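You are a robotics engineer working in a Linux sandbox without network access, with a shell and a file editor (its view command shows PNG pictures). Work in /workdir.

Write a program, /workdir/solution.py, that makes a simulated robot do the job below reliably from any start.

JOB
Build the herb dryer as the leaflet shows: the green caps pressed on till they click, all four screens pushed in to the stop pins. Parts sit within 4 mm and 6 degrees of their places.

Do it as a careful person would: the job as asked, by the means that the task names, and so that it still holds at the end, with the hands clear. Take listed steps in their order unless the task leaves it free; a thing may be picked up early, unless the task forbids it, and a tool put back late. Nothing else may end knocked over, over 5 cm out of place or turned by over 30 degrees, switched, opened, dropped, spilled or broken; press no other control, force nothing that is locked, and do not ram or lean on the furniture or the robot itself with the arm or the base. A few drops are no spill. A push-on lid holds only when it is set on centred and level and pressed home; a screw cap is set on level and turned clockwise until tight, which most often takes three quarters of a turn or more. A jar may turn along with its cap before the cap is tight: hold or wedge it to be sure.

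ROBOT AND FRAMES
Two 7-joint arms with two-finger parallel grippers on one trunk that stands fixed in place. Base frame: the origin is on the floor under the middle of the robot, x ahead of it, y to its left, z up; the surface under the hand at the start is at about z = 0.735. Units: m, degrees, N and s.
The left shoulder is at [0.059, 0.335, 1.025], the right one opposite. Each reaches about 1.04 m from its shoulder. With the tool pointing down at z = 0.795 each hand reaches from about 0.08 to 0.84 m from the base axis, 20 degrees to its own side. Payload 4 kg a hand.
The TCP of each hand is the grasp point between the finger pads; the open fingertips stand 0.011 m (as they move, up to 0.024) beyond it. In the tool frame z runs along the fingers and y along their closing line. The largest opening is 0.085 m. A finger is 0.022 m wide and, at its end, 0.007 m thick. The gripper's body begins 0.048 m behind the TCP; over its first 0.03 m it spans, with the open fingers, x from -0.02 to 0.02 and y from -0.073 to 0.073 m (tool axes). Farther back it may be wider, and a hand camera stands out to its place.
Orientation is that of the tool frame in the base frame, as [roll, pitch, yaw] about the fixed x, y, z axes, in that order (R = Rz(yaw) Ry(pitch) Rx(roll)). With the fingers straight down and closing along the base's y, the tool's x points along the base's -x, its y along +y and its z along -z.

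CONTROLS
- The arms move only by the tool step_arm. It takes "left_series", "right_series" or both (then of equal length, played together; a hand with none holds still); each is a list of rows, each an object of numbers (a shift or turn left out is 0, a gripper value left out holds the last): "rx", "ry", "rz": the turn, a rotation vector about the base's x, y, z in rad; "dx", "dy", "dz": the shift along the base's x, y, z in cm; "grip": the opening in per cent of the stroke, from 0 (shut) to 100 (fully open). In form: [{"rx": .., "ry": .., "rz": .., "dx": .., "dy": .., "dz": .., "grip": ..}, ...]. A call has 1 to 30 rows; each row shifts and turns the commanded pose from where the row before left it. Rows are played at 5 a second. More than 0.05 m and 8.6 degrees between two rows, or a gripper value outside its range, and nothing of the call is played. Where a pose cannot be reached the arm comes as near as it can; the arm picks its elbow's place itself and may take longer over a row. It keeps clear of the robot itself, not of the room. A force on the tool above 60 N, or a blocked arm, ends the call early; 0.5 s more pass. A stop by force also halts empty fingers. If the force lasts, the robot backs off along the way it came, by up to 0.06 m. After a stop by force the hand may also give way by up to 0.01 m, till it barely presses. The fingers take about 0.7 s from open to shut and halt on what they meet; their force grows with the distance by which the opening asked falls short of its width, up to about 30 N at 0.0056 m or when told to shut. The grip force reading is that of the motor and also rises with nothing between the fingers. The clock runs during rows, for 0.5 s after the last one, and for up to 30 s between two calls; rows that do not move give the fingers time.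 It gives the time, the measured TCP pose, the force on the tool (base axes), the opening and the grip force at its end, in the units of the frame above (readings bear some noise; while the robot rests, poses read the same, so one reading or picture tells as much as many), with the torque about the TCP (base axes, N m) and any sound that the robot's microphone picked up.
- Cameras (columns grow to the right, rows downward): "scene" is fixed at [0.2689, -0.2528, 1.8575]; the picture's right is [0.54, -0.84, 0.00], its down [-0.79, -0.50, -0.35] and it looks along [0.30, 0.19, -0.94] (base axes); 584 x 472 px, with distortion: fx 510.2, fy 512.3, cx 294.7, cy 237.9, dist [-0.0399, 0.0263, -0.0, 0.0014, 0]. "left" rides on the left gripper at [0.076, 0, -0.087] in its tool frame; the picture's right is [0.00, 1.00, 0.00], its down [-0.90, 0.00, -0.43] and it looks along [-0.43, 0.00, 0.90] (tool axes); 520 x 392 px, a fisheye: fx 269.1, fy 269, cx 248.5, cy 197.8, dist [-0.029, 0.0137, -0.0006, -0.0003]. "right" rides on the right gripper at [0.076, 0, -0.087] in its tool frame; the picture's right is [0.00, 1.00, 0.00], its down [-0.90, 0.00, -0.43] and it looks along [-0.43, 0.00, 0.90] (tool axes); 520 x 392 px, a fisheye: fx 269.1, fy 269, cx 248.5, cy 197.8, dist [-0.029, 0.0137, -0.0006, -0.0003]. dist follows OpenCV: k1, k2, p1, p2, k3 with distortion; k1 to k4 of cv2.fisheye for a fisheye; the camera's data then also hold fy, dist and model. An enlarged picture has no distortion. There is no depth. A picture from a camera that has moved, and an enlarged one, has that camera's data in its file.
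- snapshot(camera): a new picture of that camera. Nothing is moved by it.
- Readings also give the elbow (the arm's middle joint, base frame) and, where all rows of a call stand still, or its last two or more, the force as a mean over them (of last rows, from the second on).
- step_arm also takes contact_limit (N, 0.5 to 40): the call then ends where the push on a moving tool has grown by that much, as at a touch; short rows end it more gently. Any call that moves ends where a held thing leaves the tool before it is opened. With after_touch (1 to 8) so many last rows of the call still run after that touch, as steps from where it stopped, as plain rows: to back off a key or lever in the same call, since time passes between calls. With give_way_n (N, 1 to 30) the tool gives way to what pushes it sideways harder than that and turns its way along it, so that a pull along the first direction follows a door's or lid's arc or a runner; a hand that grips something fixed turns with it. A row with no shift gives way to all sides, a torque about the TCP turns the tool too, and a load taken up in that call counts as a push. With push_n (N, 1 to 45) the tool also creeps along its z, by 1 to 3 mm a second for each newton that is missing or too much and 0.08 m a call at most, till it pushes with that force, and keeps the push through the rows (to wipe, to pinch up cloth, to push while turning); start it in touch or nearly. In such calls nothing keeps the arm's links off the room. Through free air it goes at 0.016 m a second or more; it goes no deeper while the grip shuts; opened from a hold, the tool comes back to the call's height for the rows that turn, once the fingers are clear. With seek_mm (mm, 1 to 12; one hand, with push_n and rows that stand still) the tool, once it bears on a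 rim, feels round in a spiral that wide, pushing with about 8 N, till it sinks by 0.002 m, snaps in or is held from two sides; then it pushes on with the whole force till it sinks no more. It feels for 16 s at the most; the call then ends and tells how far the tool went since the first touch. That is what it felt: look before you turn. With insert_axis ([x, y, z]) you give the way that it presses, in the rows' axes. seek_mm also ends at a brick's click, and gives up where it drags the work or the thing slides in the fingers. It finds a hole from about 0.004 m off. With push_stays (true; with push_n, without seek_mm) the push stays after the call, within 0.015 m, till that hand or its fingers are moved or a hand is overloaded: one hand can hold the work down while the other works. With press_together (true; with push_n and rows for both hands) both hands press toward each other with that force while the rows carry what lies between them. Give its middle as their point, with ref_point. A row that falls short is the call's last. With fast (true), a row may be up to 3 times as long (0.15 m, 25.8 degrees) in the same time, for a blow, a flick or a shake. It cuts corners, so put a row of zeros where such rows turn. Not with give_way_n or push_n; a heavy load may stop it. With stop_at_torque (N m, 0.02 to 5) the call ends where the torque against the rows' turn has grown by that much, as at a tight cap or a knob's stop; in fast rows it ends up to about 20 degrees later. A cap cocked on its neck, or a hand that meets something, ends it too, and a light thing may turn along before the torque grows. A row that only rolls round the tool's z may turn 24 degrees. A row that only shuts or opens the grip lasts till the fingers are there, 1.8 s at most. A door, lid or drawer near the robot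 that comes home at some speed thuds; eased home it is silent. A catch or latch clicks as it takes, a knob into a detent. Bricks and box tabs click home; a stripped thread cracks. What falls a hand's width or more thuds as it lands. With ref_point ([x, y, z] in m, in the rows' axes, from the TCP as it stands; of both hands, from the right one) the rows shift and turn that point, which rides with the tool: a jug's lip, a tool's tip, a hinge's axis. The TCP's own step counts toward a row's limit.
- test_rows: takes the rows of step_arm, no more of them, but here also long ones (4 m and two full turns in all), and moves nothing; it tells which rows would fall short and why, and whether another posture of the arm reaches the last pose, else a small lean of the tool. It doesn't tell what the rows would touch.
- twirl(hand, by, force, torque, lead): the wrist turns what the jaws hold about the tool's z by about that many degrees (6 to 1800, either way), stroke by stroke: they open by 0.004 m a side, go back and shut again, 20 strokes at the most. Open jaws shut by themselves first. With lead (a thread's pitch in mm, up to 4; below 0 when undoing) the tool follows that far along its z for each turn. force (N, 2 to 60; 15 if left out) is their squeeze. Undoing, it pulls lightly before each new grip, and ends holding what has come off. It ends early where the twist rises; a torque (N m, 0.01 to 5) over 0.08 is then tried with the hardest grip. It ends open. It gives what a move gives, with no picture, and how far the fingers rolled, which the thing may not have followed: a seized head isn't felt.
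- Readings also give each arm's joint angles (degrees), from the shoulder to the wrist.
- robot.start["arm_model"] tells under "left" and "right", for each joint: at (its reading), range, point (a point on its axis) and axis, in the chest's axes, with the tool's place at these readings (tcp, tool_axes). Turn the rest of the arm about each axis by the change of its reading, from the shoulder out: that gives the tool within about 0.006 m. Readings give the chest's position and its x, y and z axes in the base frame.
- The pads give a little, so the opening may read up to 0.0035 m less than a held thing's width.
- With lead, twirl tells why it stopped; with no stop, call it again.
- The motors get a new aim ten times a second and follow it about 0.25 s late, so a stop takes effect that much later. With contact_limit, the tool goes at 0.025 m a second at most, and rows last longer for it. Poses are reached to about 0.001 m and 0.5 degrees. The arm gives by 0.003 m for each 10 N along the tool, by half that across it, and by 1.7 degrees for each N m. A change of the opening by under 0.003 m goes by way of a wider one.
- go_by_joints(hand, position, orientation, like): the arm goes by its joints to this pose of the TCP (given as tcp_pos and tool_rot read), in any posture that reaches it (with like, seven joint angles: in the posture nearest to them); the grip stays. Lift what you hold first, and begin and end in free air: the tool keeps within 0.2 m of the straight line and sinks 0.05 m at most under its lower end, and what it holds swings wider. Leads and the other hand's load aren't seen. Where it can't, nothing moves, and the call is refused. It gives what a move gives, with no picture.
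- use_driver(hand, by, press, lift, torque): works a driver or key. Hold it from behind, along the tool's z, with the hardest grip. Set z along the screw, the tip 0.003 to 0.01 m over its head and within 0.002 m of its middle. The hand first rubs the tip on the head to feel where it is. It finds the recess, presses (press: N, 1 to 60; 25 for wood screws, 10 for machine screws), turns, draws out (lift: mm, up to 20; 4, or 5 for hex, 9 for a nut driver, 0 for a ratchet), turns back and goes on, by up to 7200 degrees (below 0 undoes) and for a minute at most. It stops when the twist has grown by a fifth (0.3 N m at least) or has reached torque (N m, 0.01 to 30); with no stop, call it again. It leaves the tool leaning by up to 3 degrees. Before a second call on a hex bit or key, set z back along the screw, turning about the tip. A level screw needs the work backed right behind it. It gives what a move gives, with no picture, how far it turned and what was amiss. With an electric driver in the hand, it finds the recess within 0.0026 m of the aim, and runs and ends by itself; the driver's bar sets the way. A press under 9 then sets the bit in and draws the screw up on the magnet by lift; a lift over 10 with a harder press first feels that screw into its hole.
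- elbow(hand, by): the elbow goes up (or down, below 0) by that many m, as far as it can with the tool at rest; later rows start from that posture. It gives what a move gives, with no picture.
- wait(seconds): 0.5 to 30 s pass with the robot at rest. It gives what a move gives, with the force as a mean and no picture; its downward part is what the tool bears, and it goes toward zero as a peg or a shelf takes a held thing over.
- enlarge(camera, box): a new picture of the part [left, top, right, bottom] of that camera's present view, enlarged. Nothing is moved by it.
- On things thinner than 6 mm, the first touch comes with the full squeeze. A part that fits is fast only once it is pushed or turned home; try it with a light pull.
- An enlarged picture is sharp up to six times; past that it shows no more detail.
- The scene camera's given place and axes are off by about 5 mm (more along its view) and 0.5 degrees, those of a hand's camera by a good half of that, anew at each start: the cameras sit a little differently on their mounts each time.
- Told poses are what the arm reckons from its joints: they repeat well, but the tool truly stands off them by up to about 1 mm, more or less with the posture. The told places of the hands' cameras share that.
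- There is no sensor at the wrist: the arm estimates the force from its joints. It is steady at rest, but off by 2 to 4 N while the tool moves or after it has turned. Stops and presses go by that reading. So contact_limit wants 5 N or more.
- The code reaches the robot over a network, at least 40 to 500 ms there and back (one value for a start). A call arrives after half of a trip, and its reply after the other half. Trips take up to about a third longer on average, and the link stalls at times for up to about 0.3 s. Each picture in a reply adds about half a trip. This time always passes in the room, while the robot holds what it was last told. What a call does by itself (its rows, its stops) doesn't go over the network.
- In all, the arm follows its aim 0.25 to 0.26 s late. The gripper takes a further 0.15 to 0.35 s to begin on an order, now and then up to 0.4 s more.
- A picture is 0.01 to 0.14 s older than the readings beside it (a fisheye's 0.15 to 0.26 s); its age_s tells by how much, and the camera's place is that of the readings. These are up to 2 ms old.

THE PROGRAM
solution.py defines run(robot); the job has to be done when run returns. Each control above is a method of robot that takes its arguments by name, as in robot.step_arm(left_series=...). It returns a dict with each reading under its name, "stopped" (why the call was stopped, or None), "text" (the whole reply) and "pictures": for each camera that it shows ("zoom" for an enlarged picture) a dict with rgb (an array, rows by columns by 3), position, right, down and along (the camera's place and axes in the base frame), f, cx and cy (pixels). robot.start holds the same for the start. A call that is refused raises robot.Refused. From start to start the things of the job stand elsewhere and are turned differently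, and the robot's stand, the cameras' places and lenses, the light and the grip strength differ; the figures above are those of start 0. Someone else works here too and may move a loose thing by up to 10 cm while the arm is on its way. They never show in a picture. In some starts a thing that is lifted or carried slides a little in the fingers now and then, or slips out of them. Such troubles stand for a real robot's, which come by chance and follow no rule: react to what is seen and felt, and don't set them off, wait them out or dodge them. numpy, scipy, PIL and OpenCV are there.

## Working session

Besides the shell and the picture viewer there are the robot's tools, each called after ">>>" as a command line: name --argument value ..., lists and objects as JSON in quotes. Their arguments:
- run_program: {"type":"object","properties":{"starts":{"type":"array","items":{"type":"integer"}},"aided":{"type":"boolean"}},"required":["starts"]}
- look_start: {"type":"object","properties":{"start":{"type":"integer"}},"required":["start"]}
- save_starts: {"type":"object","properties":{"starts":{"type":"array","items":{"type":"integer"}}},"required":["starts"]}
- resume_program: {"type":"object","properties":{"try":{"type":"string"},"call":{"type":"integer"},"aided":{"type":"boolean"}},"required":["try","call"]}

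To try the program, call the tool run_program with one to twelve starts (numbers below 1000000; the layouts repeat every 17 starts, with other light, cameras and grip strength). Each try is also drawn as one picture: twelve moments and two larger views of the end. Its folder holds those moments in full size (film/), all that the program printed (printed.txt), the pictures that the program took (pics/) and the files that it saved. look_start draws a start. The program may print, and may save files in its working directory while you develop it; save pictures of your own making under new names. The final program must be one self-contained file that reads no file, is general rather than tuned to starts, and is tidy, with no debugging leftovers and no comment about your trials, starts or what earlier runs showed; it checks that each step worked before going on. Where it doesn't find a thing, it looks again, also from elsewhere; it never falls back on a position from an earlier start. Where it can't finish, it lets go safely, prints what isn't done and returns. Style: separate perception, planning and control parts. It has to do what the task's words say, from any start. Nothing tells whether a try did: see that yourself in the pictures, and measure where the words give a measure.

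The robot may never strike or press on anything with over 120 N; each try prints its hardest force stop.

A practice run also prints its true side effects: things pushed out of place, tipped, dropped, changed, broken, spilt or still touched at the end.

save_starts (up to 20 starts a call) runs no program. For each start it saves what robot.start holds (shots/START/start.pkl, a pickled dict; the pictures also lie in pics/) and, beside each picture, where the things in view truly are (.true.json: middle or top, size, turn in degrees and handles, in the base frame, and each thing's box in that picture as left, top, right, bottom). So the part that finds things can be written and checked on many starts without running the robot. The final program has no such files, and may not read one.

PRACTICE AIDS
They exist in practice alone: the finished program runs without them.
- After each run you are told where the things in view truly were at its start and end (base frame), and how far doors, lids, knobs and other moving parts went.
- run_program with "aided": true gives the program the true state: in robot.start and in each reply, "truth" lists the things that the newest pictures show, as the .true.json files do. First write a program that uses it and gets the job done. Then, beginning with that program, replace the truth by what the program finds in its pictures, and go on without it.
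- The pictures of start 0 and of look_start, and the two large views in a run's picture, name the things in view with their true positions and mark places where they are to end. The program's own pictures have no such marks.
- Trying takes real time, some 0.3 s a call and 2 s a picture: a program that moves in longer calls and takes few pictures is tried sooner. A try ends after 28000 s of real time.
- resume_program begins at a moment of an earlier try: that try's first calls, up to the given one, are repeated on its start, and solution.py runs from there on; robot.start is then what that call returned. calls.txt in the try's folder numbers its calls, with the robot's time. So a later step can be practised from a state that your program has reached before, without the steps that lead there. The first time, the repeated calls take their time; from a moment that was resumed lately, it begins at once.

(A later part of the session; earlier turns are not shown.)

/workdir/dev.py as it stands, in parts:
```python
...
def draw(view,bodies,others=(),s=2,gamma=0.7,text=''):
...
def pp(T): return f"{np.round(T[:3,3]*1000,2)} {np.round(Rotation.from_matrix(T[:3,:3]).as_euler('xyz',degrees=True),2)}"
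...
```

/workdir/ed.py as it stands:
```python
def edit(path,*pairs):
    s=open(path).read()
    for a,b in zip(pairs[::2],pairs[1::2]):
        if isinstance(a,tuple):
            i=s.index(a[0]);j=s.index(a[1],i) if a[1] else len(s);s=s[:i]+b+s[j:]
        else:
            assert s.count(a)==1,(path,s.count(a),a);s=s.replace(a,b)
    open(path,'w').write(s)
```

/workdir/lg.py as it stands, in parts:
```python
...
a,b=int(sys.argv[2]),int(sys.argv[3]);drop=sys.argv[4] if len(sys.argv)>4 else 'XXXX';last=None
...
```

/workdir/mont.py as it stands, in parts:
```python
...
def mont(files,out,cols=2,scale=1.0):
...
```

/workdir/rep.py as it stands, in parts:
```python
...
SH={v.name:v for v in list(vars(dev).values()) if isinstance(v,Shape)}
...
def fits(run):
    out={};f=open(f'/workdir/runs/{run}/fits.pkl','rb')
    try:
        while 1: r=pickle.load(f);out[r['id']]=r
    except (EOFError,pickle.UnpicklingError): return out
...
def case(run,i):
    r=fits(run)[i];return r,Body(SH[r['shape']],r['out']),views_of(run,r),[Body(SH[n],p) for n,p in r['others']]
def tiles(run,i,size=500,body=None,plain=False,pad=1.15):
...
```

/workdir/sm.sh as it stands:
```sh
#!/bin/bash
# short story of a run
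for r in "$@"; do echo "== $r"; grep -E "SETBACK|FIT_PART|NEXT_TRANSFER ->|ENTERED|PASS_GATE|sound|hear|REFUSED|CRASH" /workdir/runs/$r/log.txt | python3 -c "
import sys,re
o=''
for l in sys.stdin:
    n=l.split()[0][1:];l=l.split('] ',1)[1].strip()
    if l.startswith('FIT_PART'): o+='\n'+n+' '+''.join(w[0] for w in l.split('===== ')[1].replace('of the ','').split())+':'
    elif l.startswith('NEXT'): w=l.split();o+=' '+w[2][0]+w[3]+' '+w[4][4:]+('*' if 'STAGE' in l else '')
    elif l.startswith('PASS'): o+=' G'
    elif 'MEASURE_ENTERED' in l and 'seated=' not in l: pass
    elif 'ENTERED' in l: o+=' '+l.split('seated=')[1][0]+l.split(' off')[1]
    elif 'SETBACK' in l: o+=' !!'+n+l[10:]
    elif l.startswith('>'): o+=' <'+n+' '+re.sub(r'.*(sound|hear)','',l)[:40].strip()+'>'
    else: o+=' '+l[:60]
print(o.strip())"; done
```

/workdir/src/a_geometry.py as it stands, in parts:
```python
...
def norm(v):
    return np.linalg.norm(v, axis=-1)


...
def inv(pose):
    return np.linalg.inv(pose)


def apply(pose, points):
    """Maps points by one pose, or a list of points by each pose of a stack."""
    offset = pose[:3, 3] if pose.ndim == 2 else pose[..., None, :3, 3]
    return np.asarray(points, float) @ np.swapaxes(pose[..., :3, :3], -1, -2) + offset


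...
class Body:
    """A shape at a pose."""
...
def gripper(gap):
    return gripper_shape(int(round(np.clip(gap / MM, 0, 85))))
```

>>> run_program --starts '[0,2,5,7,8,13]' --aided true

```text
start 0: the program ran to its end; ended at 2147 s after 1055 calls; force stops 0; side effects: none; picture: runs/015_start0/film.png
truly, at the start (base frame, m): side frame middle [0.631, 0.25, 0.837], turned -90.0 degrees; top rail middle [0.501, -0.084, 0.75], turned -90.0 degrees; stop pin middle [0.517, 0.257, 0.839], turned -90.0 degrees; side frame middle [0.631, -0.417, 0.837], turned 90.0 degrees; top rail middle [0.446, -0.084, 0.75], turned -90.0 degrees; stop pin middle [0.515, -0.425, 0.839], turned -90.0 degrees; gauze screen middle [0.484, 0.131, 0.752], turned -90.0 degrees; gauze screen middle [0.468, -0.283, 0.752], turned 9.0 degrees; gauze screen middle [0.638, 0.131, 0.752], turned -90.0 degrees; gauze screen middle [0.638, -0.299, 0.752], turned -90.0 degrees; green cap middle [0.574, 0.289, 0.753], turned 154.0 degrees; green cap middle [0.563, -0.517, 0.744], turned 58.0 degrees; green cap middle [0.703, 0.354, 0.744], turned 142.0 degrees; green cap middle [0.41, -0.546, 0.744], turned -94.0 degrees; dryer work board middle [0.561, -0.084, 0.762], turned -90.0 degrees; dryer base middle [0.621, -0.084, 0.757], turned -90.0 degrees
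truly, at the end (base frame, m): side frame middle [0.621, -0.008, 0.845], turned -90.0 degrees; top rail middle [0.67, -0.084, 0.923], turned 90.0 degrees; stop pin middle [0.671, -0.047, 0.85], turned -34.0 degrees; side frame middle [0.621, -0.16, 0.845], turned 90.0 degrees; top rail middle [0.573, -0.084, 0.923], turned -90.0 degrees; stop pin middle [0.671, -0.119, 0.849], turned 15.0 degrees; gauze screen middle [0.606, -0.084, 0.852], turned -90.0 degrees; gauze screen middle [0.606, -0.084, 0.884], turned -90.0 degrees; gauze screen middle [0.605, -0.084, 0.788], turned -90.0 degrees; gauze screen middle [0.605, -0.084, 0.82], turned -90.0 degrees; green cap middle [0.573, -0.003, 0.938], turned -175.0 degrees; green cap middle [0.669, -0.165, 0.938], turned 157.0 degrees; green cap middle [0.669, -0.003, 0.938], turned 157.0 degrees; green cap middle [0.573, -0.165, 0.938], turned -63.0 degrees
solution.py:2245: UserWarning: Gimbal lock detected. Setting third angle to zero since it is not possible to uniquely determine all angles.
  if after: _log(name.upper(), '->', after(s, r, *a))
The herb dryer is built.
calls 1055 clock 2146 real 2984 cpu 431

start 2: the program ran to its end; ended at 1850 s after 994 calls; force stops 0; side effects: none; picture: runs/015_start2/film.png
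truly, at the start (base frame, m): side frame middle [0.681, 0.349, 0.837], turned -90.0 degrees; top rail middle [0.451, 0.004, 0.745], turned -90.0 degrees; stop pin middle [0.567, 0.357, 0.839], turned -90.0 degrees; side frame middle [0.681, -0.317, 0.837], turned 90.0 degrees; top rail middle [0.496, 0.016, 0.75], turned -90.0 degrees; stop pin middle [0.565, -0.325, 0.839], turned -90.0 degrees; gauze screen middle [0.534, 0.231, 0.752], turned -90.0 degrees; gauze screen middle [0.534, -0.199, 0.752], turned -90.0 degrees; gauze screen middle [0.723, 0.23, 0.752], turned -151.0 degrees; gauze screen middle [0.716, -0.207, 0.752], turned 8.0 degrees; green cap middle [0.668, 0.506, 0.744], turned -170.0 degrees; green cap middle [0.705, -0.374, 0.753], turned -138.0 degrees; green cap middle [0.707, 0.468, 0.744], turned 89.0 degrees; green cap middle [0.622, -0.475, 0.744], turned -94.0 degrees; dryer work board middle [0.611, 0.016, 0.762], turned -90.0 degrees; dryer base middle [0.671, 0.016, 0.757], turned -90.0 degrees
truly, at the end (base frame, m): side frame middle [0.671, 0.092, 0.845], turned -90.0 degrees; top rail middle [0.624, 0.016, 0.923], turned 90.0 degrees; stop pin middle [0.721, 0.051, 0.85], turned 164.0 degrees; side frame middle [0.672, -0.06, 0.845], turned 90.0 degrees; top rail middle [0.72, 0.015, 0.923], turned 90.0 degrees; stop pin middle [0.721, -0.019, 0.85], turned -4.0 degrees; gauze screen middle [0.655, 0.016, 0.788], turned -90.0 degrees; gauze screen middle [0.655, 0.016, 0.82], turned -90.0 degrees; gauze screen middle [0.656, 0.016, 0.852], turned -90.0 degrees; gauze screen middle [0.656, 0.016, 0.884], turned -90.0 degrees; green cap middle [0.623, 0.097, 0.938], turned 160.0 degrees; green cap middle [0.72, -0.065,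 0.938], turned -40.0 degrees; green cap middle [0.719, 0.097, 0.938], turned 89.0 degrees; green cap middle [0.624, -0.065, 0.938], turned -3.0 degrees
right side frame: the side frame left the fingers
front rail: no grasp brings the top rail to its place
The herb dryer is built.
calls 994 clock 1850 real 2646 cpu 366

start 5: the program ran to its end; ended at 1374 s after 804 calls; force stops 0; side effects: none; picture: runs/015_start5/film.png
truly, at the start (base frame, m): side frame middle [0.531, 0.299, 0.837], turned -90.0 degrees; top rail middle [0.401, -0.034, 0.75], turned -90.0 degrees; stop pin middle [0.417, 0.307, 0.839], turned -90.0 degrees; side frame middle [0.531, -0.368, 0.837], turned 90.0 degrees; top rail middle [0.346, -0.034, 0.75], turned -90.0 degrees; stop pin middle [0.415, -0.375, 0.839], turned -90.0 degrees; gauze screen middle [0.384, 0.181, 0.752], turned -90.0 degrees; gauze screen middle [0.372, -0.244, 0.752], turned -77.0 degrees; gauze screen middle [0.538, 0.181, 0.752], turned -90.0 degrees; gauze screen middle [0.538, -0.249, 0.752], turned -90.0 degrees; green cap middle [0.453, 0.345, 0.753], turned -127.0 degrees; green cap middle [0.392, -0.447, 0.744], turned 180.0 degrees; green cap middle [0.521, 0.376, 0.744], turned -119.0 degrees; green cap middle [0.616, -0.497, 0.744], turned -50.0 degrees; dryer base middle [0.521, -0.034, 0.757], turned -90.0 degrees; dryer work board middle [0.461, -0.034, 0.762], turned -90.0 degrees
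truly, at the end (base frame, m): side frame middle [0.521, 0.042, 0.845], turned -90.0 degrees; top rail middle [0.568, -0.034, 0.923], turned -90.0 degrees; stop pin middle [0.379, -0.026, 0.75], turned -53.0 degrees; side frame middle [0.521, -0.11, 0.845], turned 90.0 degrees; top rail middle [0.473, -0.034, 0.923], turned -90.0 degrees; stop pin middle [0.567, -0.07, 0.849], turned -150.0 degrees; gauze screen middle [0.384, 0.181, 0.752], turned -90.0 degrees; gauze screen middle [0.372, -0.244, 0.752], turned -77.0 degrees; gauze screen middle [0.538, 0.181, 0.752], turned -90.0 degrees; gauze screen middle [0.538, -0.249, 0.752], turned -90.0 degrees; green cap middle [0.473, 0.046, 0.938], turned 127.0 degrees; green cap middle [0.569, -0.114, 0.938], turned -65.0 degrees; green cap middle [0.569, 0.046, 0.938], turned -134.0 degrees; green cap middle [0.473, -0.114, 0.938], turned 11.0 degrees; dryer work board middle [0.461, -0.034, 0.762], turned -90.0 degrees; dryer base middle [0.521, -0.034, 0.757], turned -90.0 degrees
left stop pin: the stop pin does not go in
left stop pin: no grasp brings the stop pin to its place
left stop pin: no grasp brings the stop pin to its place
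left stop pin: no grasp brings the stop pin to its place
                            ^^^^^^^^^^^^^^^^^^^^^^^^^^^^^^^^^^^^^^^
RuntimeError: too many setbacks

calls 804 clock 1373 real 2109 cpu 270

start 7: the program ran to its end; ended at 2046 s after 1116 calls; force stops 0; side effects: none; picture: runs/015_start7/film.png
truly, at the start (base frame, m): side frame middle [0.631, 0.249, 0.837], turned -90.0 degrees; top rail middle [0.501, -0.084, 0.75], turned -90.0 degrees; stop pin middle [0.517, 0.257, 0.839], turned -90.0 degrees; side frame middle [0.631, -0.418, 0.837], turned 90.0 degrees; top rail middle [0.446, -0.084, 0.75], turned -90.0 degrees; stop pin middle [0.515, -0.425, 0.839], turned -90.0 degrees; gauze screen middle [0.484, 0.131, 0.752], turned -90.0 degrees; gauze screen middle [0.484, -0.299, 0.752], turned -90.0 degrees; gauze screen middle [0.638, 0.131, 0.752], turned -90.0 degrees; gauze screen middle [0.724, -0.284, 0.751], turned -174.0 degrees; green cap middle [0.765, 0.075, 0.744], turned -101.0 degrees; green cap middle [0.549, -0.461, 0.753], turned 57.0 degrees; green cap middle [0.4, 0.242, 0.744], turned -37.0 degrees; green cap middle [0.496, -0.495, 0.744], turned 178.0 degrees; dryer work board middle [0.561, -0.084, 0.762], turned -90.0 degrees; dryer base middle [0.621, -0.084, 0.757], turned -90.0 degrees
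truly, at the end (base frame, m): side frame middle [0.621, -0.008, 0.845], turned -90.0 degrees; top rail middle [0.67, -0.085, 0.923], turned 90.0 degrees; stop pin middle [0.671, -0.051, 0.85], turned 165.0 degrees; side frame middle [0.621, -0.16, 0.845], turned 90.0 degrees; top rail middle [0.573, -0.084, 0.923], turned -90.0 degrees; stop pin middle [0.671, -0.12, 0.849], turned 15.0 degrees; gauze screen middle [0.605, -0.085, 0.82], turned -90.0 degrees; gauze screen middle [0.606, -0.084, 0.852], turned -90.0 degrees; gauze screen middle [0.605, -0.084, 0.788], turned -90.0 degrees; gauze screen middle [0.606, -0.084, 0.884], turned -90.0 degrees; green cap middle [0.573, -0.004, 0.938], turned -86.0 degrees; green cap middle [0.669, -0.165, 0.938], turned 27.0 degrees; green cap middle [0.573, -0.165, 0.938], turned -81.0 degrees; green cap middle [0.669, -0.004, 0.938], turned 148.0 degrees
right cap of the front rail: no green cap that fits is in sight
The herb dryer is built.
calls 1116 clock 2046 real 2930 cpu 444

start 8: the program ran to its end; ended at 803 s after 379 calls; force stops 0; side effects: none; picture: runs/015_start8/film.png
truly, at the start (base frame, m): side frame middle [0.531, 0.199, 0.837], turned -90.0 degrees; top rail middle [0.401, -0.134, 0.75], turned -90.0 degrees; stop pin middle [0.417, 0.207, 0.839], turned -90.0 degrees; side frame middle [0.531, -0.468, 0.837], turned 90.0 degrees; top rail middle [0.291, -0.172, 0.741], turned -88.0 degrees; stop pin middle [0.415, -0.475, 0.839], turned -90.0 degrees; gauze screen middle [0.384, 0.081, 0.752], turned -90.0 degrees; gauze screen middle [0.384, -0.349, 0.752], turned -90.0 degrees; gauze screen middle [0.538, 0.081, 0.752], turned -90.0 degrees; gauze screen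 middle [0.538, -0.349, 0.752], turned -90.0 degrees; green cap middle [0.315, 0.187, 0.753], turned -86.0 degrees; green cap middle [0.522, -0.547, 0.744], turned -5.0 degrees; green cap middle [0.341, 0.331, 0.744], turned 94.0 degrees; green cap middle [0.286, -0.302, 0.744], turned 25.0 degrees; dryer base middle [0.521, -0.134, 0.757], turned -90.0 degrees; dryer work board middle [0.461, -0.134, 0.762], turned -90.0 degrees
truly, at the end (base frame, m): side frame middle [0.521, -0.059, 0.845], turned -90.0 degrees; top rail middle [0.568, -0.135, 0.923], turned -90.0 degrees; stop pin middle [0.417, 0.207, 0.839], turned -90.0 degrees; side frame middle [0.521, -0.21, 0.845], turned 90.0 degrees; top rail middle [0.291, -0.172, 0.741], turned -88.0 degrees; stop pin middle [0.415, -0.475, 0.839], turned -90.0 degrees; gauze screen middle [0.384, 0.081, 0.752], turned -90.0 degrees; gauze screen middle [0.384, -0.349, 0.752], turned -90.0 degrees; gauze screen middle [0.538, 0.081, 0.752], turned -90.0 degrees; gauze screen middle [0.538, -0.349, 0.752], turned -90.0 degrees; green cap middle [0.315, 0.187, 0.753], turned -86.0 degrees; green cap middle [0.522, -0.547, 0.744], turned -5.0 degrees; green cap middle [0.341, 0.331, 0.744], turned 94.0 degrees; green cap middle [0.286, -0.302, 0.744], turned 25.0 degrees; dryer base middle [0.521, -0.134, 0.757], turned -90.0 degrees; dryer work board middle [0.461, -0.134, 0.762], turned -90.0 degrees
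front rail: no grasp brings the top rail to its place
front rail: no grasp brings the top rail to its place
front rail: the top rail is not where it was
front rail: no grasp brings the top rail to its place
                            ^^^^^^^^^^^^^^^^^^^^^^^^^^^^^^^^^^^^^^^
RuntimeError: too many setbacks

calls 379 clock 802 real 1178 cpu 216

start 13: the program ran to its end; ended at 1816 s after 919 calls; force stops 0; side effects: none; picture: runs/015_start13/film.png
truly, at the start (base frame, m): side frame middle [0.531, 0.399, 0.837], turned -90.0 degrees; top rail middle [0.401, 0.066, 0.75], turned -90.0 degrees; stop pin middle [0.417, 0.407, 0.839], turned -90.0 degrees; side frame middle [0.531, -0.267, 0.837], turned 90.0 degrees; top rail middle [0.322, 0.068, 0.75], turned -93.0 degrees; stop pin middle [0.415, -0.275, 0.839], turned -90.0 degrees; gauze screen middle [0.384, 0.281, 0.752], turned -90.0 degrees; gauze screen middle [0.384, -0.149, 0.752], turned -90.0 degrees; gauze screen middle [0.538, 0.281, 0.752], turned -90.0 degrees; gauze screen middle [0.538, -0.149, 0.752], turned -90.0 degrees; green cap middle [0.336, 0.462, 0.753], turned -175.0 degrees; green cap middle [0.313, -0.399, 0.744], turned 37.0 degrees; green cap middle [0.584, 0.526, 0.744], turned -135.0 degrees; green cap middle [0.629, -0.307, 0.746], turned -141.0 degrees; dryer base middle [0.521, 0.066, 0.757], turned -90.0 degrees; dryer work board middle [0.461, 0.066, 0.762], turned -90.0 degrees
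truly, at the end (base frame, m): side frame middle [0.521, 0.142, 0.845], turned -90.0 degrees; top rail middle [0.57, 0.066, 0.923], turned -90.0 degrees; stop pin middle [0.571, 0.1, 0.85], turned -45.0 degrees; side frame middle [0.522, -0.01, 0.845], turned 90.0 degrees; top rail middle [0.474, 0.066, 0.923], turned -90.0 degrees; stop pin middle [0.571, 0.031, 0.85], turned -3.0 degrees; gauze screen middle [0.506, 0.066, 0.884], turned -90.0 degrees; gauze screen middle [0.506, 0.066, 0.852], turned -90.0 degrees; gauze screen middle [0.505, 0.067, 0.788], turned -90.0 degrees; gauze screen middle [0.505, 0.066, 0.82], turned -90.0 degrees; green cap middle [0.473, 0.147, 0.938], turned 154.0 degrees; green cap middle [0.57, -0.015, 0.938], turned -174.0 degrees; green cap middle [0.57, 0.146, 0.938], turned -152.0 degrees; green cap middle [0.474, -0.015, 0.938], turned 72.0 degrees; door lever middle [0.039, 0.722, 1.021], turned to -0.0 degrees (shut 0.0, open 40.0)
truly, parts that move: door lever turns from 0 (shut) to 40 (open) degrees: -0 at the start, -0 to -0 on the way, -0 at the end
right cap of the rear rail: the fingers did not close on the green cap
The herb dryer is built.
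calls 919 clock 1816 real 2578 cpu 344
```

```bash
cd /workdir && sed -i 's/PASS_GATE|sound/PASS_GATE|SNAP_ON ->|CHECK_A|leant|sound/' sm.sh && ./sm.sh 015_start0 015_start2 015_start5 015_start7 015_start13 | sed 's/SNAP_ON -> //g; s/ cap of the / /g; s/)(\([^)]*\))/)/g' | cut -c1-260
```

```text
== 015_start0
74 rsf: r1/-0>0/0 462 G T(-0.3 0.7 0.9)
124 lsf: l1/0>0/0 462 G T(0.1 -0.1 0.8)
196 rr: r15v/90>15v/-90 110 G G T(-0.1 0.1 -0.3)
265 fr: r15v/-90>15v/-90 168 G G T(0.5 -0.8 -0.1)
330 rcrr: r30v/-90>60^/-60 154* r0/-61>90^/90 230 G <400 d: snap> right rear rail True
403 lcrr: l15v/90>15v/135 253 G left rear rail False G <473 d: snap> left front rail True
476 lcrr: l15v/120>15v/135 264 G <517 d: snap> left rear rail True
520 rcfr: r0/60>0/90 287 G <571 d: snap> right front rail True
574 rsp: r29v/60>30v/165 177 G G T(1.1 -0.1 -0.5)
647 lsp: l31v/75>30v/135 177 G G T(-1.5 0.6 0.2)
717 s1: l30v/-180>30v/-180 169 G T(1.0 -0.4 -0.4)
768 s2: r15^/0>15^/0 118 G T(1.5 -0.5 0.2)
826 s3: l15^/0>15^/0 217 G T(1.5 -0.3 -0.2)
879 s4: r30^/99>30^/0 169 REFUSED go_by_joints it found no way there; nothing moved {' G T(1.9 -0.3 0.2) CHECK_ASSEMBLY
947 rsf: T(-0.5 0.9 0.2)
962 lsf: T(0.1 0.0 0.1)
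973 lcfr: T(0.4 0.1 -0.3)
985 s1: T(1.4 0.5 -0.4)
998 s2: T(0.9 0.3 0.1)
1016 s3: T(1.8 -0.9 0.1)
1034 s4: T(2.0 -0.2 0.0)
== 015_start2
55 rsf: r15v/-180>15v/180 473 !!74 pick the side frame left the fingers
91 rsf: r15v/-180>15v/180 448 G T(-0.3 0.4 0.8)
145 lsf: l15v/180>15v/180 473 G T(0.7 -0.3 1.2)
200 rr: l30v/-90>30v/90 125 G G T(0.7 0.1 -0.1)
273 fr: !!282 next_transfer no grasp brings the top rail to its place
322 fr: l28/90>0/-90 105 G G T(0.5 -0.7 -0.1)
390 rcrr: r15v/90>15v/180 264 G <428 d: snap> right rear rail True
431 lcrr: l15v/135>15v/135 264 G <468 d: snap> left rear rail True
471 rcfr: r15v/60>15v/150 264 G <512 d: snap> right front rail True
515 lcfr: l15v/-135>15v/-165 264 G <555 d: snap> left front rail True
558 rsp: r30v/105>30v/-165 177 G G T(0.2 1.3 1.5)UNSEEN T(2.1 1.2 -0.9)
645 lsp: l29v/-91>30v/165 177 G G T(0.4 -0.5 1.7)UNSEEN T(1.7 -0.1 -0.5)
735 s1: r30v/180>30v/180 169 G T(1.5 -0.5 -0.3)
784 s2: l45^/-0>45^/-0 168 G T(1.2 -0.5 0.2)
837 s3: l15^/-61>15^/-0 247 G F(2.6 5.8 -0.9) T(1.5 -0.7 -0.0)
906 s4: r30^/98>30^/-0 169 REFUSED go_by_joints it found no way there; nothing moved {' G T(1.3 0.2 0.0) CHECK_ASSEMBLY
979 lsf: T(0.4 -0.7 0.7)
== 015_start5
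51 rsf: r1/-0>0/-0 462 G T(0.4 0.4 1.0)
107 lsf: l1/-0>0/-0 462 G T(-0.1 -0.2 0.7)
161 rr: r0/90>0/90 210 G G T(-0.3 -0.5 0.0)
233 fr: r15v/90>15v/90 168 G G T(-0.1 -0.5 -0.0)
303 rcrr: r15v/-91>75^/75 182 G <347 d: snap> right rear rail True
350 lcrr: l0/15>0/-90 287 G left rear rail False G <416 d: snap> left front rail True
419 lcrr: l15v/90>15v/75 205 G <457 d: snap> left rear rail True
460 rcfr: r0/105>0/165 287 G <496 d: snap> right front rail True
499 rsp: r15^/105>15^/45 224 G G T(-0.8 -0.5 0.0)
560 lsp: l15^/-135>15^/-60 224 G !!713 pass_gate the stop pin does not go in
743 lsp: !!752 next_transfer no grasp brings the stop pin to its place
770 lsp: !!778 next_transfer no grasp brings the stop pin to its place
795 lsp: !!804 next_transfer no grasp brings the stop pin to its place CRASH Traceback (most recent call last):
== 015_start7
73 rsf: r1/-0>0/0 462 G T(0.1 0.3 0.8)
123 lsf: l1/0>0/0 462 G T(0.5 -0.1 0.8)
179 rr: r15v/90>15v/-90 110 G G T(0.5 0.1 -0.0)
246 fr: r15v/-90>15v/-90 168 G G T(0.5 0.1 -0.1)
313 rcrr: r15v/-90>15v/-120 253 G <351 d: snap> right rear rail True
354 lcrr: l15v/165>15v/165 264 G left rear rail False G <412 d: snap> left front rail True
415 lcrr: r30v/-75>30v/-105 204 G <452 d: snap> left rear rail True
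455 rcfr: !!455 fit_part no green cap that fits is in sight
477 rcfr: r30v/180>30v/135 204 G <522 d: snap> right front rail True
525 rsp: r29v/60>30v/165 177 G G T(0.5 0.3 1.7)UNSEEN T(1.6 -0.1 -0.4)
615 lsp: l29v/-90>30v/165 177 G G T(0.8 -2.6 1.0)UNSEEN T(-0.4 -1.6 2.5)
703 s1: l30v/-180>30v/-180 169 G T(1.3 -0.6 -0.1)
752 s2: r30^/0>30^/0 169 G T(1.9 -0.1 -0.3)
807 s3: l30^/-0>30^/0 169 G T(0.9 -0.2 0.1)
867 s4: r9^/5>15^/120 221* l45^/30>45^/0 168 G T(1.1 0.6 0.1) CHECK_ASSEMBLY
970 rsf: T(-0.3 0.9 0.5)
985 lsf: T(0.0 -0.4 0.6)
996 rr: T(1.3 -1.2 0.6)
1008 fr: T(0.4 0.6 0.1)
1021 lcfr: T(0.2 0.2 -0.1)
1032 lsp: T(0.8 -2.0 0.3)
1045 s1: T(1.4 0.7 -0.4)
1060 s2: T(1.5 0.7 -0.1)
1078 s3: T(1.7 -0.5 0.1)
1095 s4: T(1.7 0.4 0.1)
== 015_start13
58 rsf: r1/-1>0/-0 462 G T(0.4 0.2 1.1)
113 lsf: l1/0>0/-0 462 G T(0.4 0.1 1.0)
168 rr: l0/90>0/90 210 G G T(-0.3 -0.0 0.1)
235 fr: l0/87>0/90 210 G G T(0.4 0.3 0.1)
302 rcrr: r16^/137>45v/165 168 !!325 pick the fingers did not close on the green cap
344 rcrr: r15v/-0>15v/150 264 G <384 d: snap> right rear rail True
387 lcrr: l0/-0>0/-15 287 G <431 d: snap> left rear rail True <432 d: pop>
434 rcfr: r15v/-0>75^/105 182 G <477 d: snap> right front rail True
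480 lcfr: l15v/105>15v/75 264 G <519 d: snap stopped in row 8 (left hand): th> left front rail True
522 rsp: r29v/91>30v/180 177 G G T(-0.1 1.1 0.4)
589 lsp: l16^/-106>15^/-60 224 G G T(-0.1 0.5 0.3)
649 s1: r30v/-180>30v/180 169 G T(1.5 0.5 -0.3)
702 s2: r15^/-0>15^/-0 118 G T(1.3 0.0 0.2)
752 s3: l15^/-0>15^/-0 247 G T(1.5 0.2 0.1)
804 s4: l15v/0>15v/-60 217* r45^/-61>45^/-0 168 G T(2.1 0.4 -0.1) CHECK_ASSEMBLY
903 lsf: T(0.5 -1.1 0.6)
```

```bash
cd /workdir && python3 lg.py 015_start13 420 434 '#|LINE_UP $' | cut -c1-170; echo; python3 lg.py 015_start5 590 618 'LINE_UP $|rail s' | cut -c1-170
```

```text
421 LINE_UP -(0 0.1 0) (0 -0.1 0.1)
422 T cap (569 146 950) -150.0 3
422 l rows6(0.5 -0.2 -21.5) L7.0 (569.5 146.5 966.1) F(1 1 1) gap18.7
423 T cap (570 147 942) -150.0 3
423 l rows8(0.1 0 -7.8) L7.0 (570.1 146.7 958.1) F(1 -1 0) gap18.7
428 T cap (569 -15 938) -173.0 0
428 T cap (570 147 943) -150.0 10
428 l rows3(-3.7 0.1 0) L7.0 (566.6 146.8 958.9) F(-1 0 -1) gap18.7
429 T frame (522 141 846) -90.0 0
429 T cap (570 -16 938) -173.0 0
429 T cap (569 145 939) -150.0 9
429 l rows8(-0.1 -0.1 -7.1) L7.0 (566.4 145.8 955.2) F(2 0 0) gap18.7 TOUCH8
430 T rail (475 66 923) -90.0 0
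430 T cap (570 -14 938) -173.0 0
430 T cap (570 147 939) -150.0 10
430 l rows4(0 0.8 -3.5) L7.0 (566.7 147.3 955.4) F(-2 -1 7) gap18.7
431 T rail (569 66 923) -90.0 1
431 T cap (570 146 938) -152.0 4
431 l rows5(-0.1 -0.2 -6.2) L16 (567.2 146.5 954.1) F(-2 0 12) gap18.7 heard: snap
431 SNAP_ON -left cap of the rear rail True
432 T rail (569 67 923) -90.0 0
432 T cap (570 -13 938) -173.0 0
432 T cap (570 147 938) -152.0 4
432 l rows1(0.6 -0.1 8.2) (567.0 147.5 954.1) F(0 0 2) gap18.7 heard: pop
433 T frame (522 139 845) -90.0 2
433 T rail (569 61 923) -90.0 0
433 T frame (522 -13 846) 90.0 2
433 T rail (474 61 923) -90.0 0
433 T cap (570 -20 938) -174.0 2
433 T cap (569 141 938) -152.0 0
433 l rows1(0 0 0) grip41 (566.9 147.7 953.1) F(0 0 0) gap35.5
434 T frame (522 142 845) -90.0 0
434 T cap (570 -14 938) -174.0 0
434 T cap (569 146 938) -152.0 0
434 l rows5(-6.9 1.8 43.5) (560.1 149.1 997.2) F(0 0 0) gap35.5
434 FIT_PART ===== right cap of the front rail
434 INSPECT 

591 LINE_UP -(1.5 -0.9 -0.2) (-1.4 0.8 -1.0)
591 #277 pin s0.60 (567.7 1.8 944.4)(0.4 -1.0 119.9) d(0.4 0 -1.4)(0.8 0.6 0)
592 T pin (570 -1 1035) -15.0 1
592 l rows3(-0.6 -0.8 -6.7) L7.0 (565.6 3.8 1141.3) F(0 0 -1) gap17.1
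596 LINE_UP -(0.9 -0.5 -0.1) (-0.9 0.5 0)
596 #282 pin s0.51 (570.5 0.9 938.8)(-0.4 0.5 119.9) d(-0.4 2.4 1.0)(-0.4 -0.4 0)
597 T pin (570 -4 1034) -15.0 0
597 l rows2(2.7 -4.6 -1.0) L7.0 (568.3 -0.7 1140.2) F(2 1 0) gap17.1
601 LINE_UP -(0 0 0) (0 0 0)
601 #287 pin s0.50 (569.6 -0.7 938.0)(0.1 -0.7 120.0) d(0.2 -0.2 0)(0 0 0)
602 T pin (571 -7 1027) -15.0 0
602 l rows2(0.2 -2.0 -7.0) L7.0 (568.8 -2.7 1133.5) F(0 0 -1) gap17.1
603 T pin (570 -6 1024) -15.0 0
603 T cap (473 -115 938) 11.0 0
603 l rows8(-0.1 0.2 -9.1) L7.0 (567.9 -2.4 1131.0) F(0 -1 0) gap17.1 TOUCH8
604 l rows6(0.6 0 -6.8) L7.0 (568.2 -2.7 1131.0) F(-1 -2 1) gap17.1 TOUCH6
605 T pin (570 -6 1024) -15.0 1
608 #289 pin s0.57 (568.8 -1.2 928.7)(0 -1.2 119.9) d(-0.3 0.3 0)(0 -0.1 0)
609 T pin (571 -6 1034) -15.0 0
609 l rows3(0.7 -0.1 9.5) (568.9 -2.6 1140.2) F(-3 -2 -2) gap17.1
613 LINE_UP -(-0.5 0.4 0.1) (0.5 -0.3 0)
613 #294 pin s0.50 (570.4 -3.7 937.5)(0.2 -0.6 120.5) d(0.2 -1.2 -0.3)(-0.3 0.1 0)
614 T pin (570 -11 1034) -15.0 2
614 l rows3(-1.6 -7.3 0.1) L7.0 (567.9 -9.7 1140.8) F(1 1 1) gap17.1
618 LINE_UP -(0.4 -0.3 -0.1) (-0.4 0.3 0)
618 #299 pin s0.57 (569.4 -5.1 938.4)(-0.6 -1.8 120.2) d(-0.4 0.8 0.3)(0.1 -0.1 0)
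```

```bash
cd /workdir && python3 - <<'E'
from rep import *
T=[]
r,b,V,O=case('015_start5',287)
for v in V: T.append(cv2.resize(draw(v,[b],O,s=1,text=v.tag),(480,480)))
print(len(V))
ids=[i for i,r in fits('015_start13').items() if r['shape']=='green cap' and 420<=r['call']<=428];print(ids)
for i in ids: r=fits('015_start13')[i];print(i,r['call'],round(r['support'],2),pp(r['out']))
T+=tiles('015_start13',ids[-1],480,pad=1.6)
mont(T,'/tmp/o.png',3)
E
```

```text
Traceback (most recent call last):
  File "<stdin>", line 3, in <module>
  File "/workdir/rep.py", line 24, in case
    r=fits(run)[i];return r,Body(SH[r['shape']],r['out']),views_of(run,r),[Body(SH[n],p) for n,p in r['others']]
                                                                                ~~^^^
KeyError: 'gripper'
```

View /tmp/o.png

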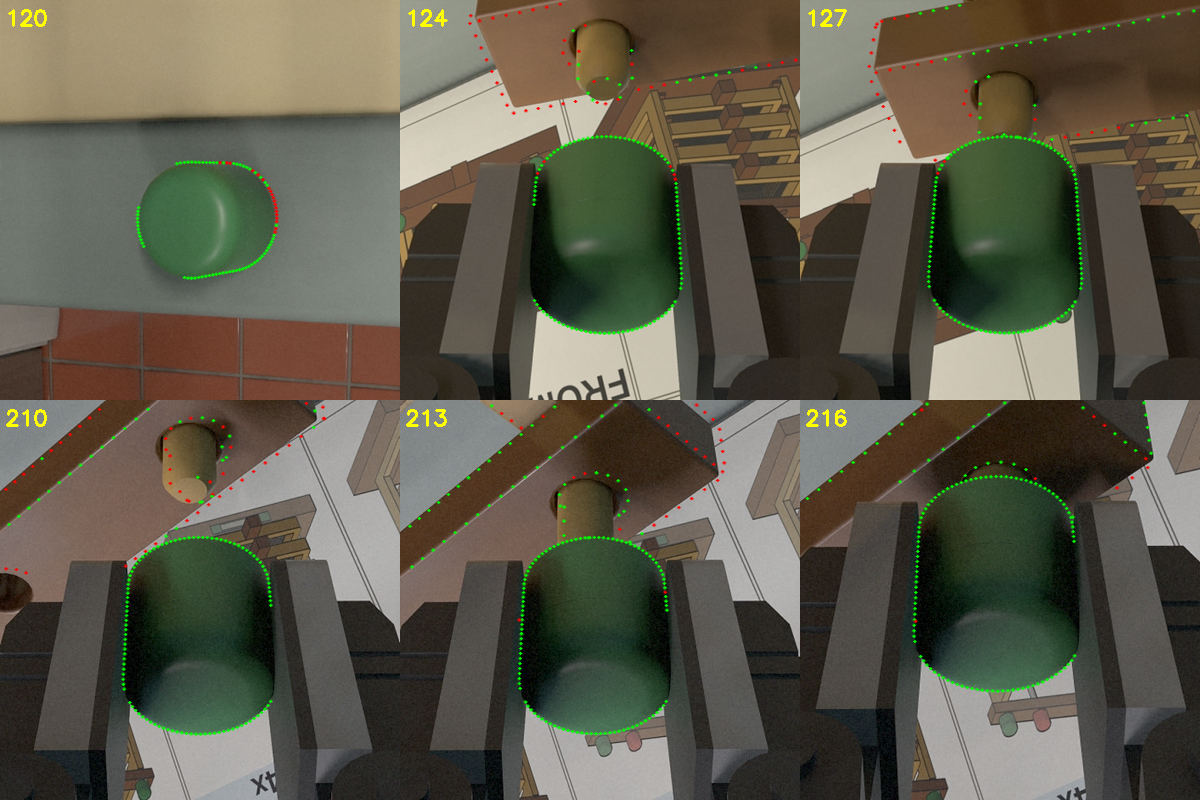

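```bash
cd /workdir && python3 - <<'E'
from ed import edit
edit('rep.py',"[Body(SH[n],p) for n,p in r['others']]","[Body(SH[n] if n!='gripper' else gripper(abs(min(r['views'],key=lambda v:np.abs(v[3]-p).sum())[4])),p) for n,p in r['others'] if n!='wall']")
E
python3 - <<'E' && echo ok
from rep import *
T=[]
r,b,V,O=case('015_start5',287)
for v in V: T.append(cv2.resize(draw(v,[b],O,s=1,text=v.tag),(440,440)))
ids=[i for i,r in fits('015_start13').items() if r['shape']=='green cap' and 420<=r['call']<=428]
for i in ids: r=fits('015_start13')[i];print(i,r['call'],round(r['support'],2),pp(r['out']))
T+=tiles('015_start13',ids[-1],440,pad=1.6)
mont(T,'/tmp/o.png',3)
E
```

```text
200 421 0.76 [570.62 146.26 971.83] [ -0.03   1.01 165.51]
201 421 0.76 [570.21 146.21 970.93] [  0.2  -10.21 165.51]
202 427 0.64 [569.47 146.4  939.41] [  0.16   1.49 165.53]
203 427 0.86 [570.87 146.39 940.61] [  1.57 -11.78 165.66]
ok
```

View /tmp/o.png

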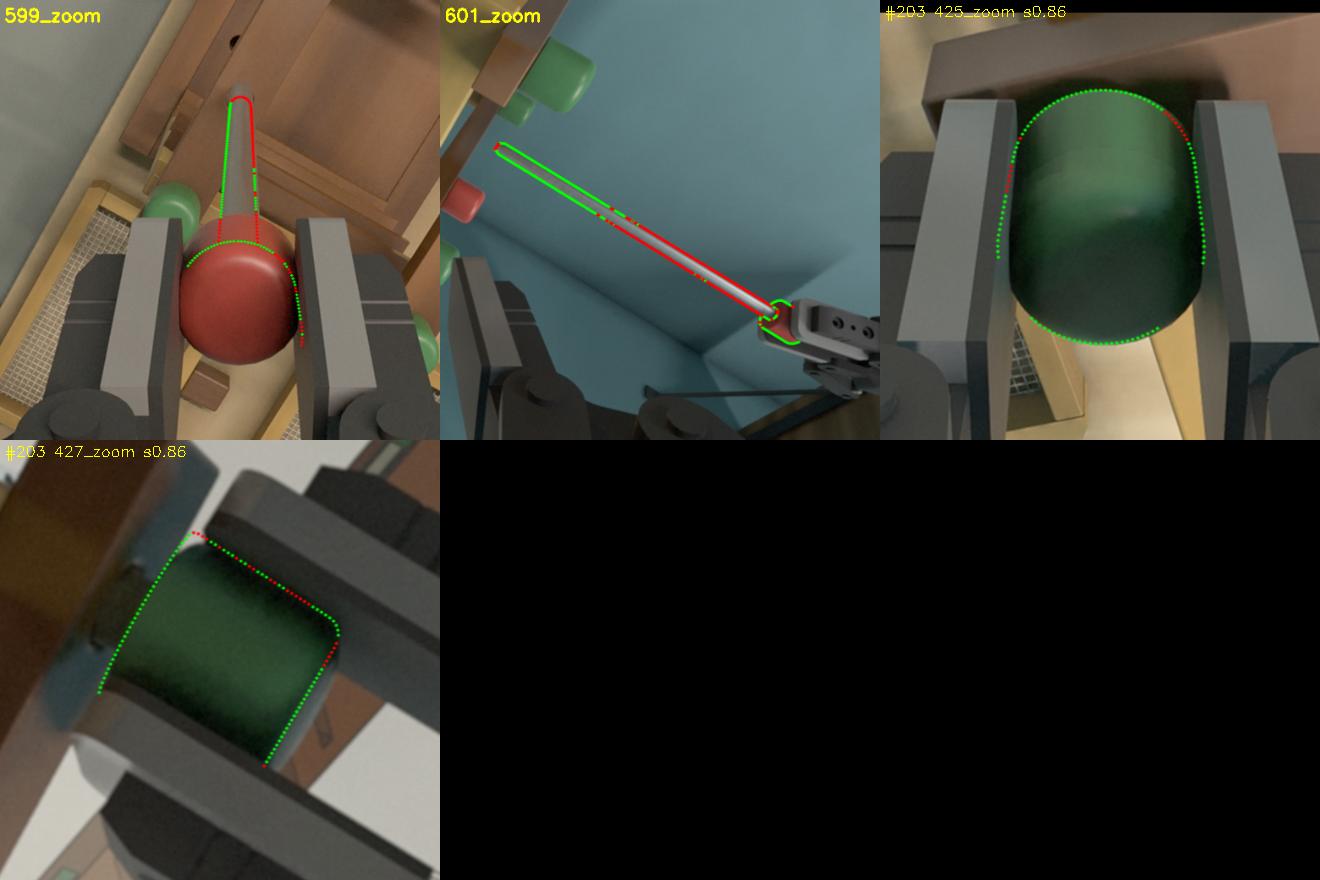

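```bash
cd /workdir && python3 lg.py 015_start5 574 591 'LINE_UP $|rail s| J ' | cut -c1-150; cat > t15.py <<'E'
"""in-hand fits: pose of the load in the tool frame through a hold"""
from rep import *
for run in sys.argv[2:]:
    F=fits(run);last=None;o=''
    for i,r in F.items():
        if sys.argv[1] in r['shape'] and np.isclose(r['spread'][0],0.0015) and np.isclose(r['spread'][1],0.001):
            f=F[i+1];T=inv(r['frame']);pt=(0,0,0.183) if 'pin' in r['shape'] else (-0.064,0,0.008) if 'screen' in r['shape'] else (0,0,0)
            d=lambda P:'(%.1f %.1f %.1f|%.1f)'%(*apply(T@P,pt)*1000,np.degrees(np.arctan2((T@P)[0,2],-(T@P)[2,2])))
            if last is None or not np.allclose(last,T@r['pose'],atol=1e-5): o+=f"\n{run[-3:]} {r['call']} {d(r['pose'])}:"
            far=f['support']>r['support']+0.08;w=f if far else r;last=T@w['out']
            o+=f" {'FAR' if far else ''}{d(w['out'])}{w['support']*100:.0f}"
    print('\n'.join(x[:235] for x in o.strip().split('\n')))
E
python3 t15.py pin 015_start5 015_start0 015_start2 015_start7 015_start13;python3 t15.py cap 015_start5 015_start0 015_start13
```

```text
574 #271 pin s0.94 (416.1 306.0 743.4)(0.9 0.1 44.8) d(0.4 0.7 0)(0 0 0.1)
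575 l rows3(-2.7 -2.9 -17.0) L7.0 (427.6 311.5 971.4) F(0 0 0) gap34.3
576 l rows7(-5.2 -4.6 -25.9) L7.0 (422.9 306.4 945.7) F(1 1 -1) gap34.3
577 l rows1(0 0 0) grip0 (423.0 306.4 946.0) F(1 1 -1) gap17.1
579 T pin (418 305 909) -90.0 1
579 l rows12(-0.1 0.1 70.0) (423.0 306.7 1015.3) F(2 -1 -3) gap17.1
581 #272 pin s0.86 (416.1 306.1 813.1)(1.2 0 44.9) d(0.4 -0.5 0.6)(0.2 0.2 0)
581 #273 pin s0.76 (415.2 305.1 822.0)(1.2 0.9 44.9) d(0.6 -0.6 9.5)(-0.4 0.8 0.1)
582 T pin (509 236 973) -62.0 3
582 l J (507.2 235.0 1080.1) F(-1 1 -2) gap17.1
583 T pin (612 43 1100) -43.0 15
583 l J (586.4 57.6 1202.3) F(-1 2 -3) gap17.1
584 T pin (568 0 1041) -15.0 0
584 l J (566.5 4.7 1147.3) F(-2 0 -3) gap17.1
584 INSERT 
584 POST_WATCHER 
585 T pin (569 0 1041) -15.0 0
585 r J (502.5 -596.8 1136.7) F(1 0 -2) gap33.9
586 r J (639.0 -453.1 1008.7) F(2 -2 -2) gap33.9
587 T pin (569 1 1041) -15.0 0
587 r J (491.0 -229.9 933.1) F(2 -4 -5) gap33.9
587 POST_WATCHER -2 angle 86
587 PASS_GATE 
591 LINE_UP -(1.5 -0.9 -0.2) (-1.4 0.8 -1.0)
591 #277 pin s0.60 (567.7 1.8 944.4)(0.4 -1.0 119.9) d(0.4 0 -1.4)(0.8 0.6 0)
rt5 518 (0.0 -0.4 19.4|15.3): (-0.5 0.7 20.2|15.1)93 (-0.2 -0.4 19.9|15.0)87 (-0.7 -0.3 19.1|15.0)86 (-0.9 -0.2 19.7|15.2)87 (-0.1 -0.2 19.6|15.2)86 (-0.0 -0.2 19.9|15.5)87
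rt5 581 (-0.1 0.7 19.9|14.9): (0.2 -0.4 19.3|15.0)86 (1.6 -0.9 21.1|16.0)60 (-1.2 -1.5 19.3|15.4)51 (-0.9 -1.6 19.4|15.4)50 (-1.3 -1.4 19.3|15.4)57 (-0.6 -1.4 19.7|15.2)50 (-1.3 -1.3 19.2|15.3)57 (-1.0 -1.2 19.4|15.2)65 (-1.3 -1.8 19.2
rt0 594 (2.2 -0.3 22.0|-29.9): (1.1 -0.4 24.5|-30.4)96 (1.0 -0.5 25.4|-30.9)89 (0.9 -0.2 25.6|-31.0)88 (0.8 0.0 26.1|-31.0)89 (2.6 0.1 22.2|-29.5)85 (2.2 -0.0 22.5|-29.5)85 (2.8 0.1 22.5|-29.8)87
rt0 667 (1.9 -0.6 21.5|-29.9): (0.2 0.3 25.1|-30.5)89 (0.7 0.4 22.6|-30.3)71 (1.3 0.3 22.4|-30.1)75 (1.3 0.3 22.5|-30.2)83 (1.0 0.1 22.8|-30.3)80 (1.2 0.3 22.9|-30.3)79
rt2 580 (2.6 0.3 21.8|-30.0): (1.8 0.7 23.5|-30.4)96 (-0.2 -0.0 27.4|-31.4)85 (-0.4 -0.0 27.6|-31.6)85 (-0.5 -0.1 28.2|-31.2)87 (1.6 -0.4 22.9|-31.0)88 (1.8 -0.3 23.0|-30.9)89 (2.1 -0.7 22.9|-31.3)89
rt2 667 (2.8 0.2 21.8|-29.8): (1.0 0.0 25.8|-30.2)92 (-0.3 -1.3 26.9|-30.1)95 (-0.6 -1.5 27.5|-30.3)95 (-0.1 -1.3 29.5|-29.6)94 (2.5 -1.8 23.3|-29.2)88 (2.7 -1.4 23.1|-29.1)87 (2.6 -1.3 23.6|-29.3)84
rt7 546 (2.2 -0.3 22.1|-30.1): (1.5 0.2 24.9|-30.6)96 (-0.5 -0.1 27.9|-31.2)93 (-0.9 0.0 28.6|-31.4)93 (-1.2 -0.0 29.1|-30.3)96 (1.6 0.1 23.2|-30.1)88 (1.9 0.1 22.7|-30.0)87 (1.8 0.2 22.8|-29.5)89
rt7 637 (2.4 -0.3 21.3|-30.0): (1.2 0.7 23.9|-30.9)95 (0.6 -0.7 24.2|-30.9)92 (0.0 -0.7 24.4|-30.9)91 (-0.1 -0.6 25.3|-29.8)95 (2.1 -0.0 20.1|-30.2)90 (1.9 0.1 20.3|-30.2)92 (2.2 0.3 20.8|-30.0)91
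t13 542 (2.5 0.0 21.7|-30.1): (2.0 0.8 23.7|-30.5)96 (2.0 -0.4 22.7|-30.5)88 (2.2 -0.2 22.7|-30.6)88 (2.5 -0.2 22.9|-30.5)86 (2.4 -0.7 22.1|-30.4)88 (2.9 -0.5 22.4|-30.5)87
t13 608 (0.2 0.1 20.1|14.9): (0.4 0.8 19.6|14.8)93 (-1.0 0.0 20.2|14.8)89 (-0.9 0.5 20.3|14.7)93 (-0.6 0.3 20.4|14.3)92 (-0.7 0.4 19.9|14.8)84 (-1.0 0.6 20.0|16.0)84
rt5 330 (-5.2 -0.0 20.8|75.0): (-6.8 0.7 20.4|75.9)97 (-6.5 -0.2 19.9|76.2)89 (-6.5 -0.2 19.7|76.8)94
rt5 372 (0.3 0.3 17.7|0.3): (-0.1 1.1 18.4|0.4)93 (0.5 0.1 17.8|-0.2)72 (-0.6 0.1 17.6|-2.9)86 (0.5 0.2 17.6|-1.6)82 (0.8 -0.7 17.3|-2.1)87
rt5 441 (-0.1 -0.2 21.9|-15.0): (-0.5 0.9 22.4|-15.1)95 (-0.3 1.0 22.3|-15.0)87 (0.1 0.8 22.7|-15.1)86
rt5 480 (0.3 -0.1 17.0|0.0): (-0.6 0.2 17.4|0.2)99 (-0.2 0.7 17.5|-0.2)93 (-0.6 0.7 17.5|-1.3)88
rt0 351 (-2.6 0.2 24.3|149.9): (-3.5 0.5 24.7|150.8)95 (-4.4 0.4 24.7|152.8)98
rt0 382 (-5.1 0.4 17.0|90.1): (-5.7 -0.3 16.9|90.9)100 (-4.5 -0.7 15.5|90.1)94 (-4.6 -0.5 15.8|89.7)91
rt0 430 (-0.1 0.7 19.3|-15.1): (-1.0 0.4 19.5|-15.3)97 (-1.1 0.8 19.7|-13.9)94 (-1.7 0.6 19.7|-13.5)85 (-0.9 0.6 19.7|-14.1)92 (-0.8 0.7 19.4|-14.3)96
rt0 500 (0.6 0.0 18.6|-15.2): (-0.0 0.5 19.2|-15.7)99 (0.6 0.3 18.9|-14.2)87 (0.3 0.3 19.1|-13.8)84
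rt0 544 (-0.5 -0.4 17.1|-0.2): (-0.7 -0.6 17.5|-0.4)99 (0.1 -0.9 16.2|2.7)89 (0.7 -0.8 15.7|6.2)87 (2.0 -0.8 14.6|10.7)80 FAR(-0.6 -0.7 17.1|-4.7)90
t13 366 (1.4 -0.0 19.4|-15.0): (0.6 0.7 19.7|-15.0)95 (-0.2 -0.2 20.1|-15.1)87 (-0.5 -0.6 20.1|-15.5)87
t13 407 (0.4 0.3 16.4|-0.2): (-0.3 0.3 17.2|-0.0)96 (0.7 0.5 16.7|-1.9)80 (0.5 0.4 16.3|-2.9)76 FAR(0.6 0.1 17.7|8.8)86
t13 460 (-4.5 -0.2 21.4|74.9): (-6.2 0.9 21.1|75.8)97 (-6.3 0.7 20.2|76.2)96 (-6.5 0.6 20.0|76.7)93
t13 502 (1.1 0.1 19.4|-14.7): FAR(-1.0 -0.8 21.8|-15.8)100 (0.2 -0.9 19.5|-16.4)87 (-0.0 -0.7 19.5|-16.3)86
```

```bash
cd /workdir && python3 lg.py 015_start5 591 596 'LINE_UP $|pin s| J |truth' | cut -c1-150; python3 - <<'E' && echo ok
from rep import *
T=[]
for i in (274,275):
    r,b,V,O=case('015_start5',i)
    for v in V: T.append(cv2.resize(draw(v,[b],O,s=2,text=v.tag),(600,600),interpolation=cv2.INTER_AREA))
mont(T,'/tmp/o.png',2)
E
grep -h "LINE_UP ->" runs/015_*/log.txt runs/010_start6/log.txt | python3 -c "
import sys,re,numpy as np
v=[[np.array(x.split(),float) for x in re.findall(r'\(([^)]*)\)',l)] for l in sys.stdin]
d=np.array([np.linalg.norm(a[0]-a[1]) for a in v if len(a)==2]);print(len(v),len(d),np.percentile(d,[50,75,90,95,99]).round(1),sum(len(a)<2 for a in v))"
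```

```text
591 #274 rail s0.82 (567.6 -34.6 922.0)(-0.1 0 -0.3) d(-1.1 0.2 0.1)(0 0 0.1)
591 #275 rail s0.85 (570.7 -35.9 922.8)(0 0 -0.4) d(2.1 -1.2 0.9)(0.1 0 0)
591 #276 rail s0.83 (569.1 -35.4 921.9)(-0.1 0 -0.3) d(0.1 0.1 0)(0 0 0.1)
591 LINE_UP -(1.5 -0.9 -0.2) (-1.4 0.8 -1.0)
592 l rows3(-0.6 -0.8 -6.7) L7.0 (565.6 3.8 1141.3) F(0 0 -1) gap17.1
596 #279 rail s0.75 (568.8 -35.6 921.9)(-0.1 0 -0.3) d(-0.3 -0.1 0)(0 0 0)
596 #280 rail s0.89 (570.7 -36.4 921.8)(0.1 0 -0.3) d(1.6 -0.9 -0.1)(0.1 0 0)
596 #281 rail s0.79 (569.7 -36.1 921.9)(-0.1 0 -0.3) d(0 0 0)(0 0 0)
596 LINE_UP -(0.9 -0.5 -0.1) (-0.9 0.5 0)
ok
287 235 [0.6 1.  1.4 1.9 2.5] 24
```

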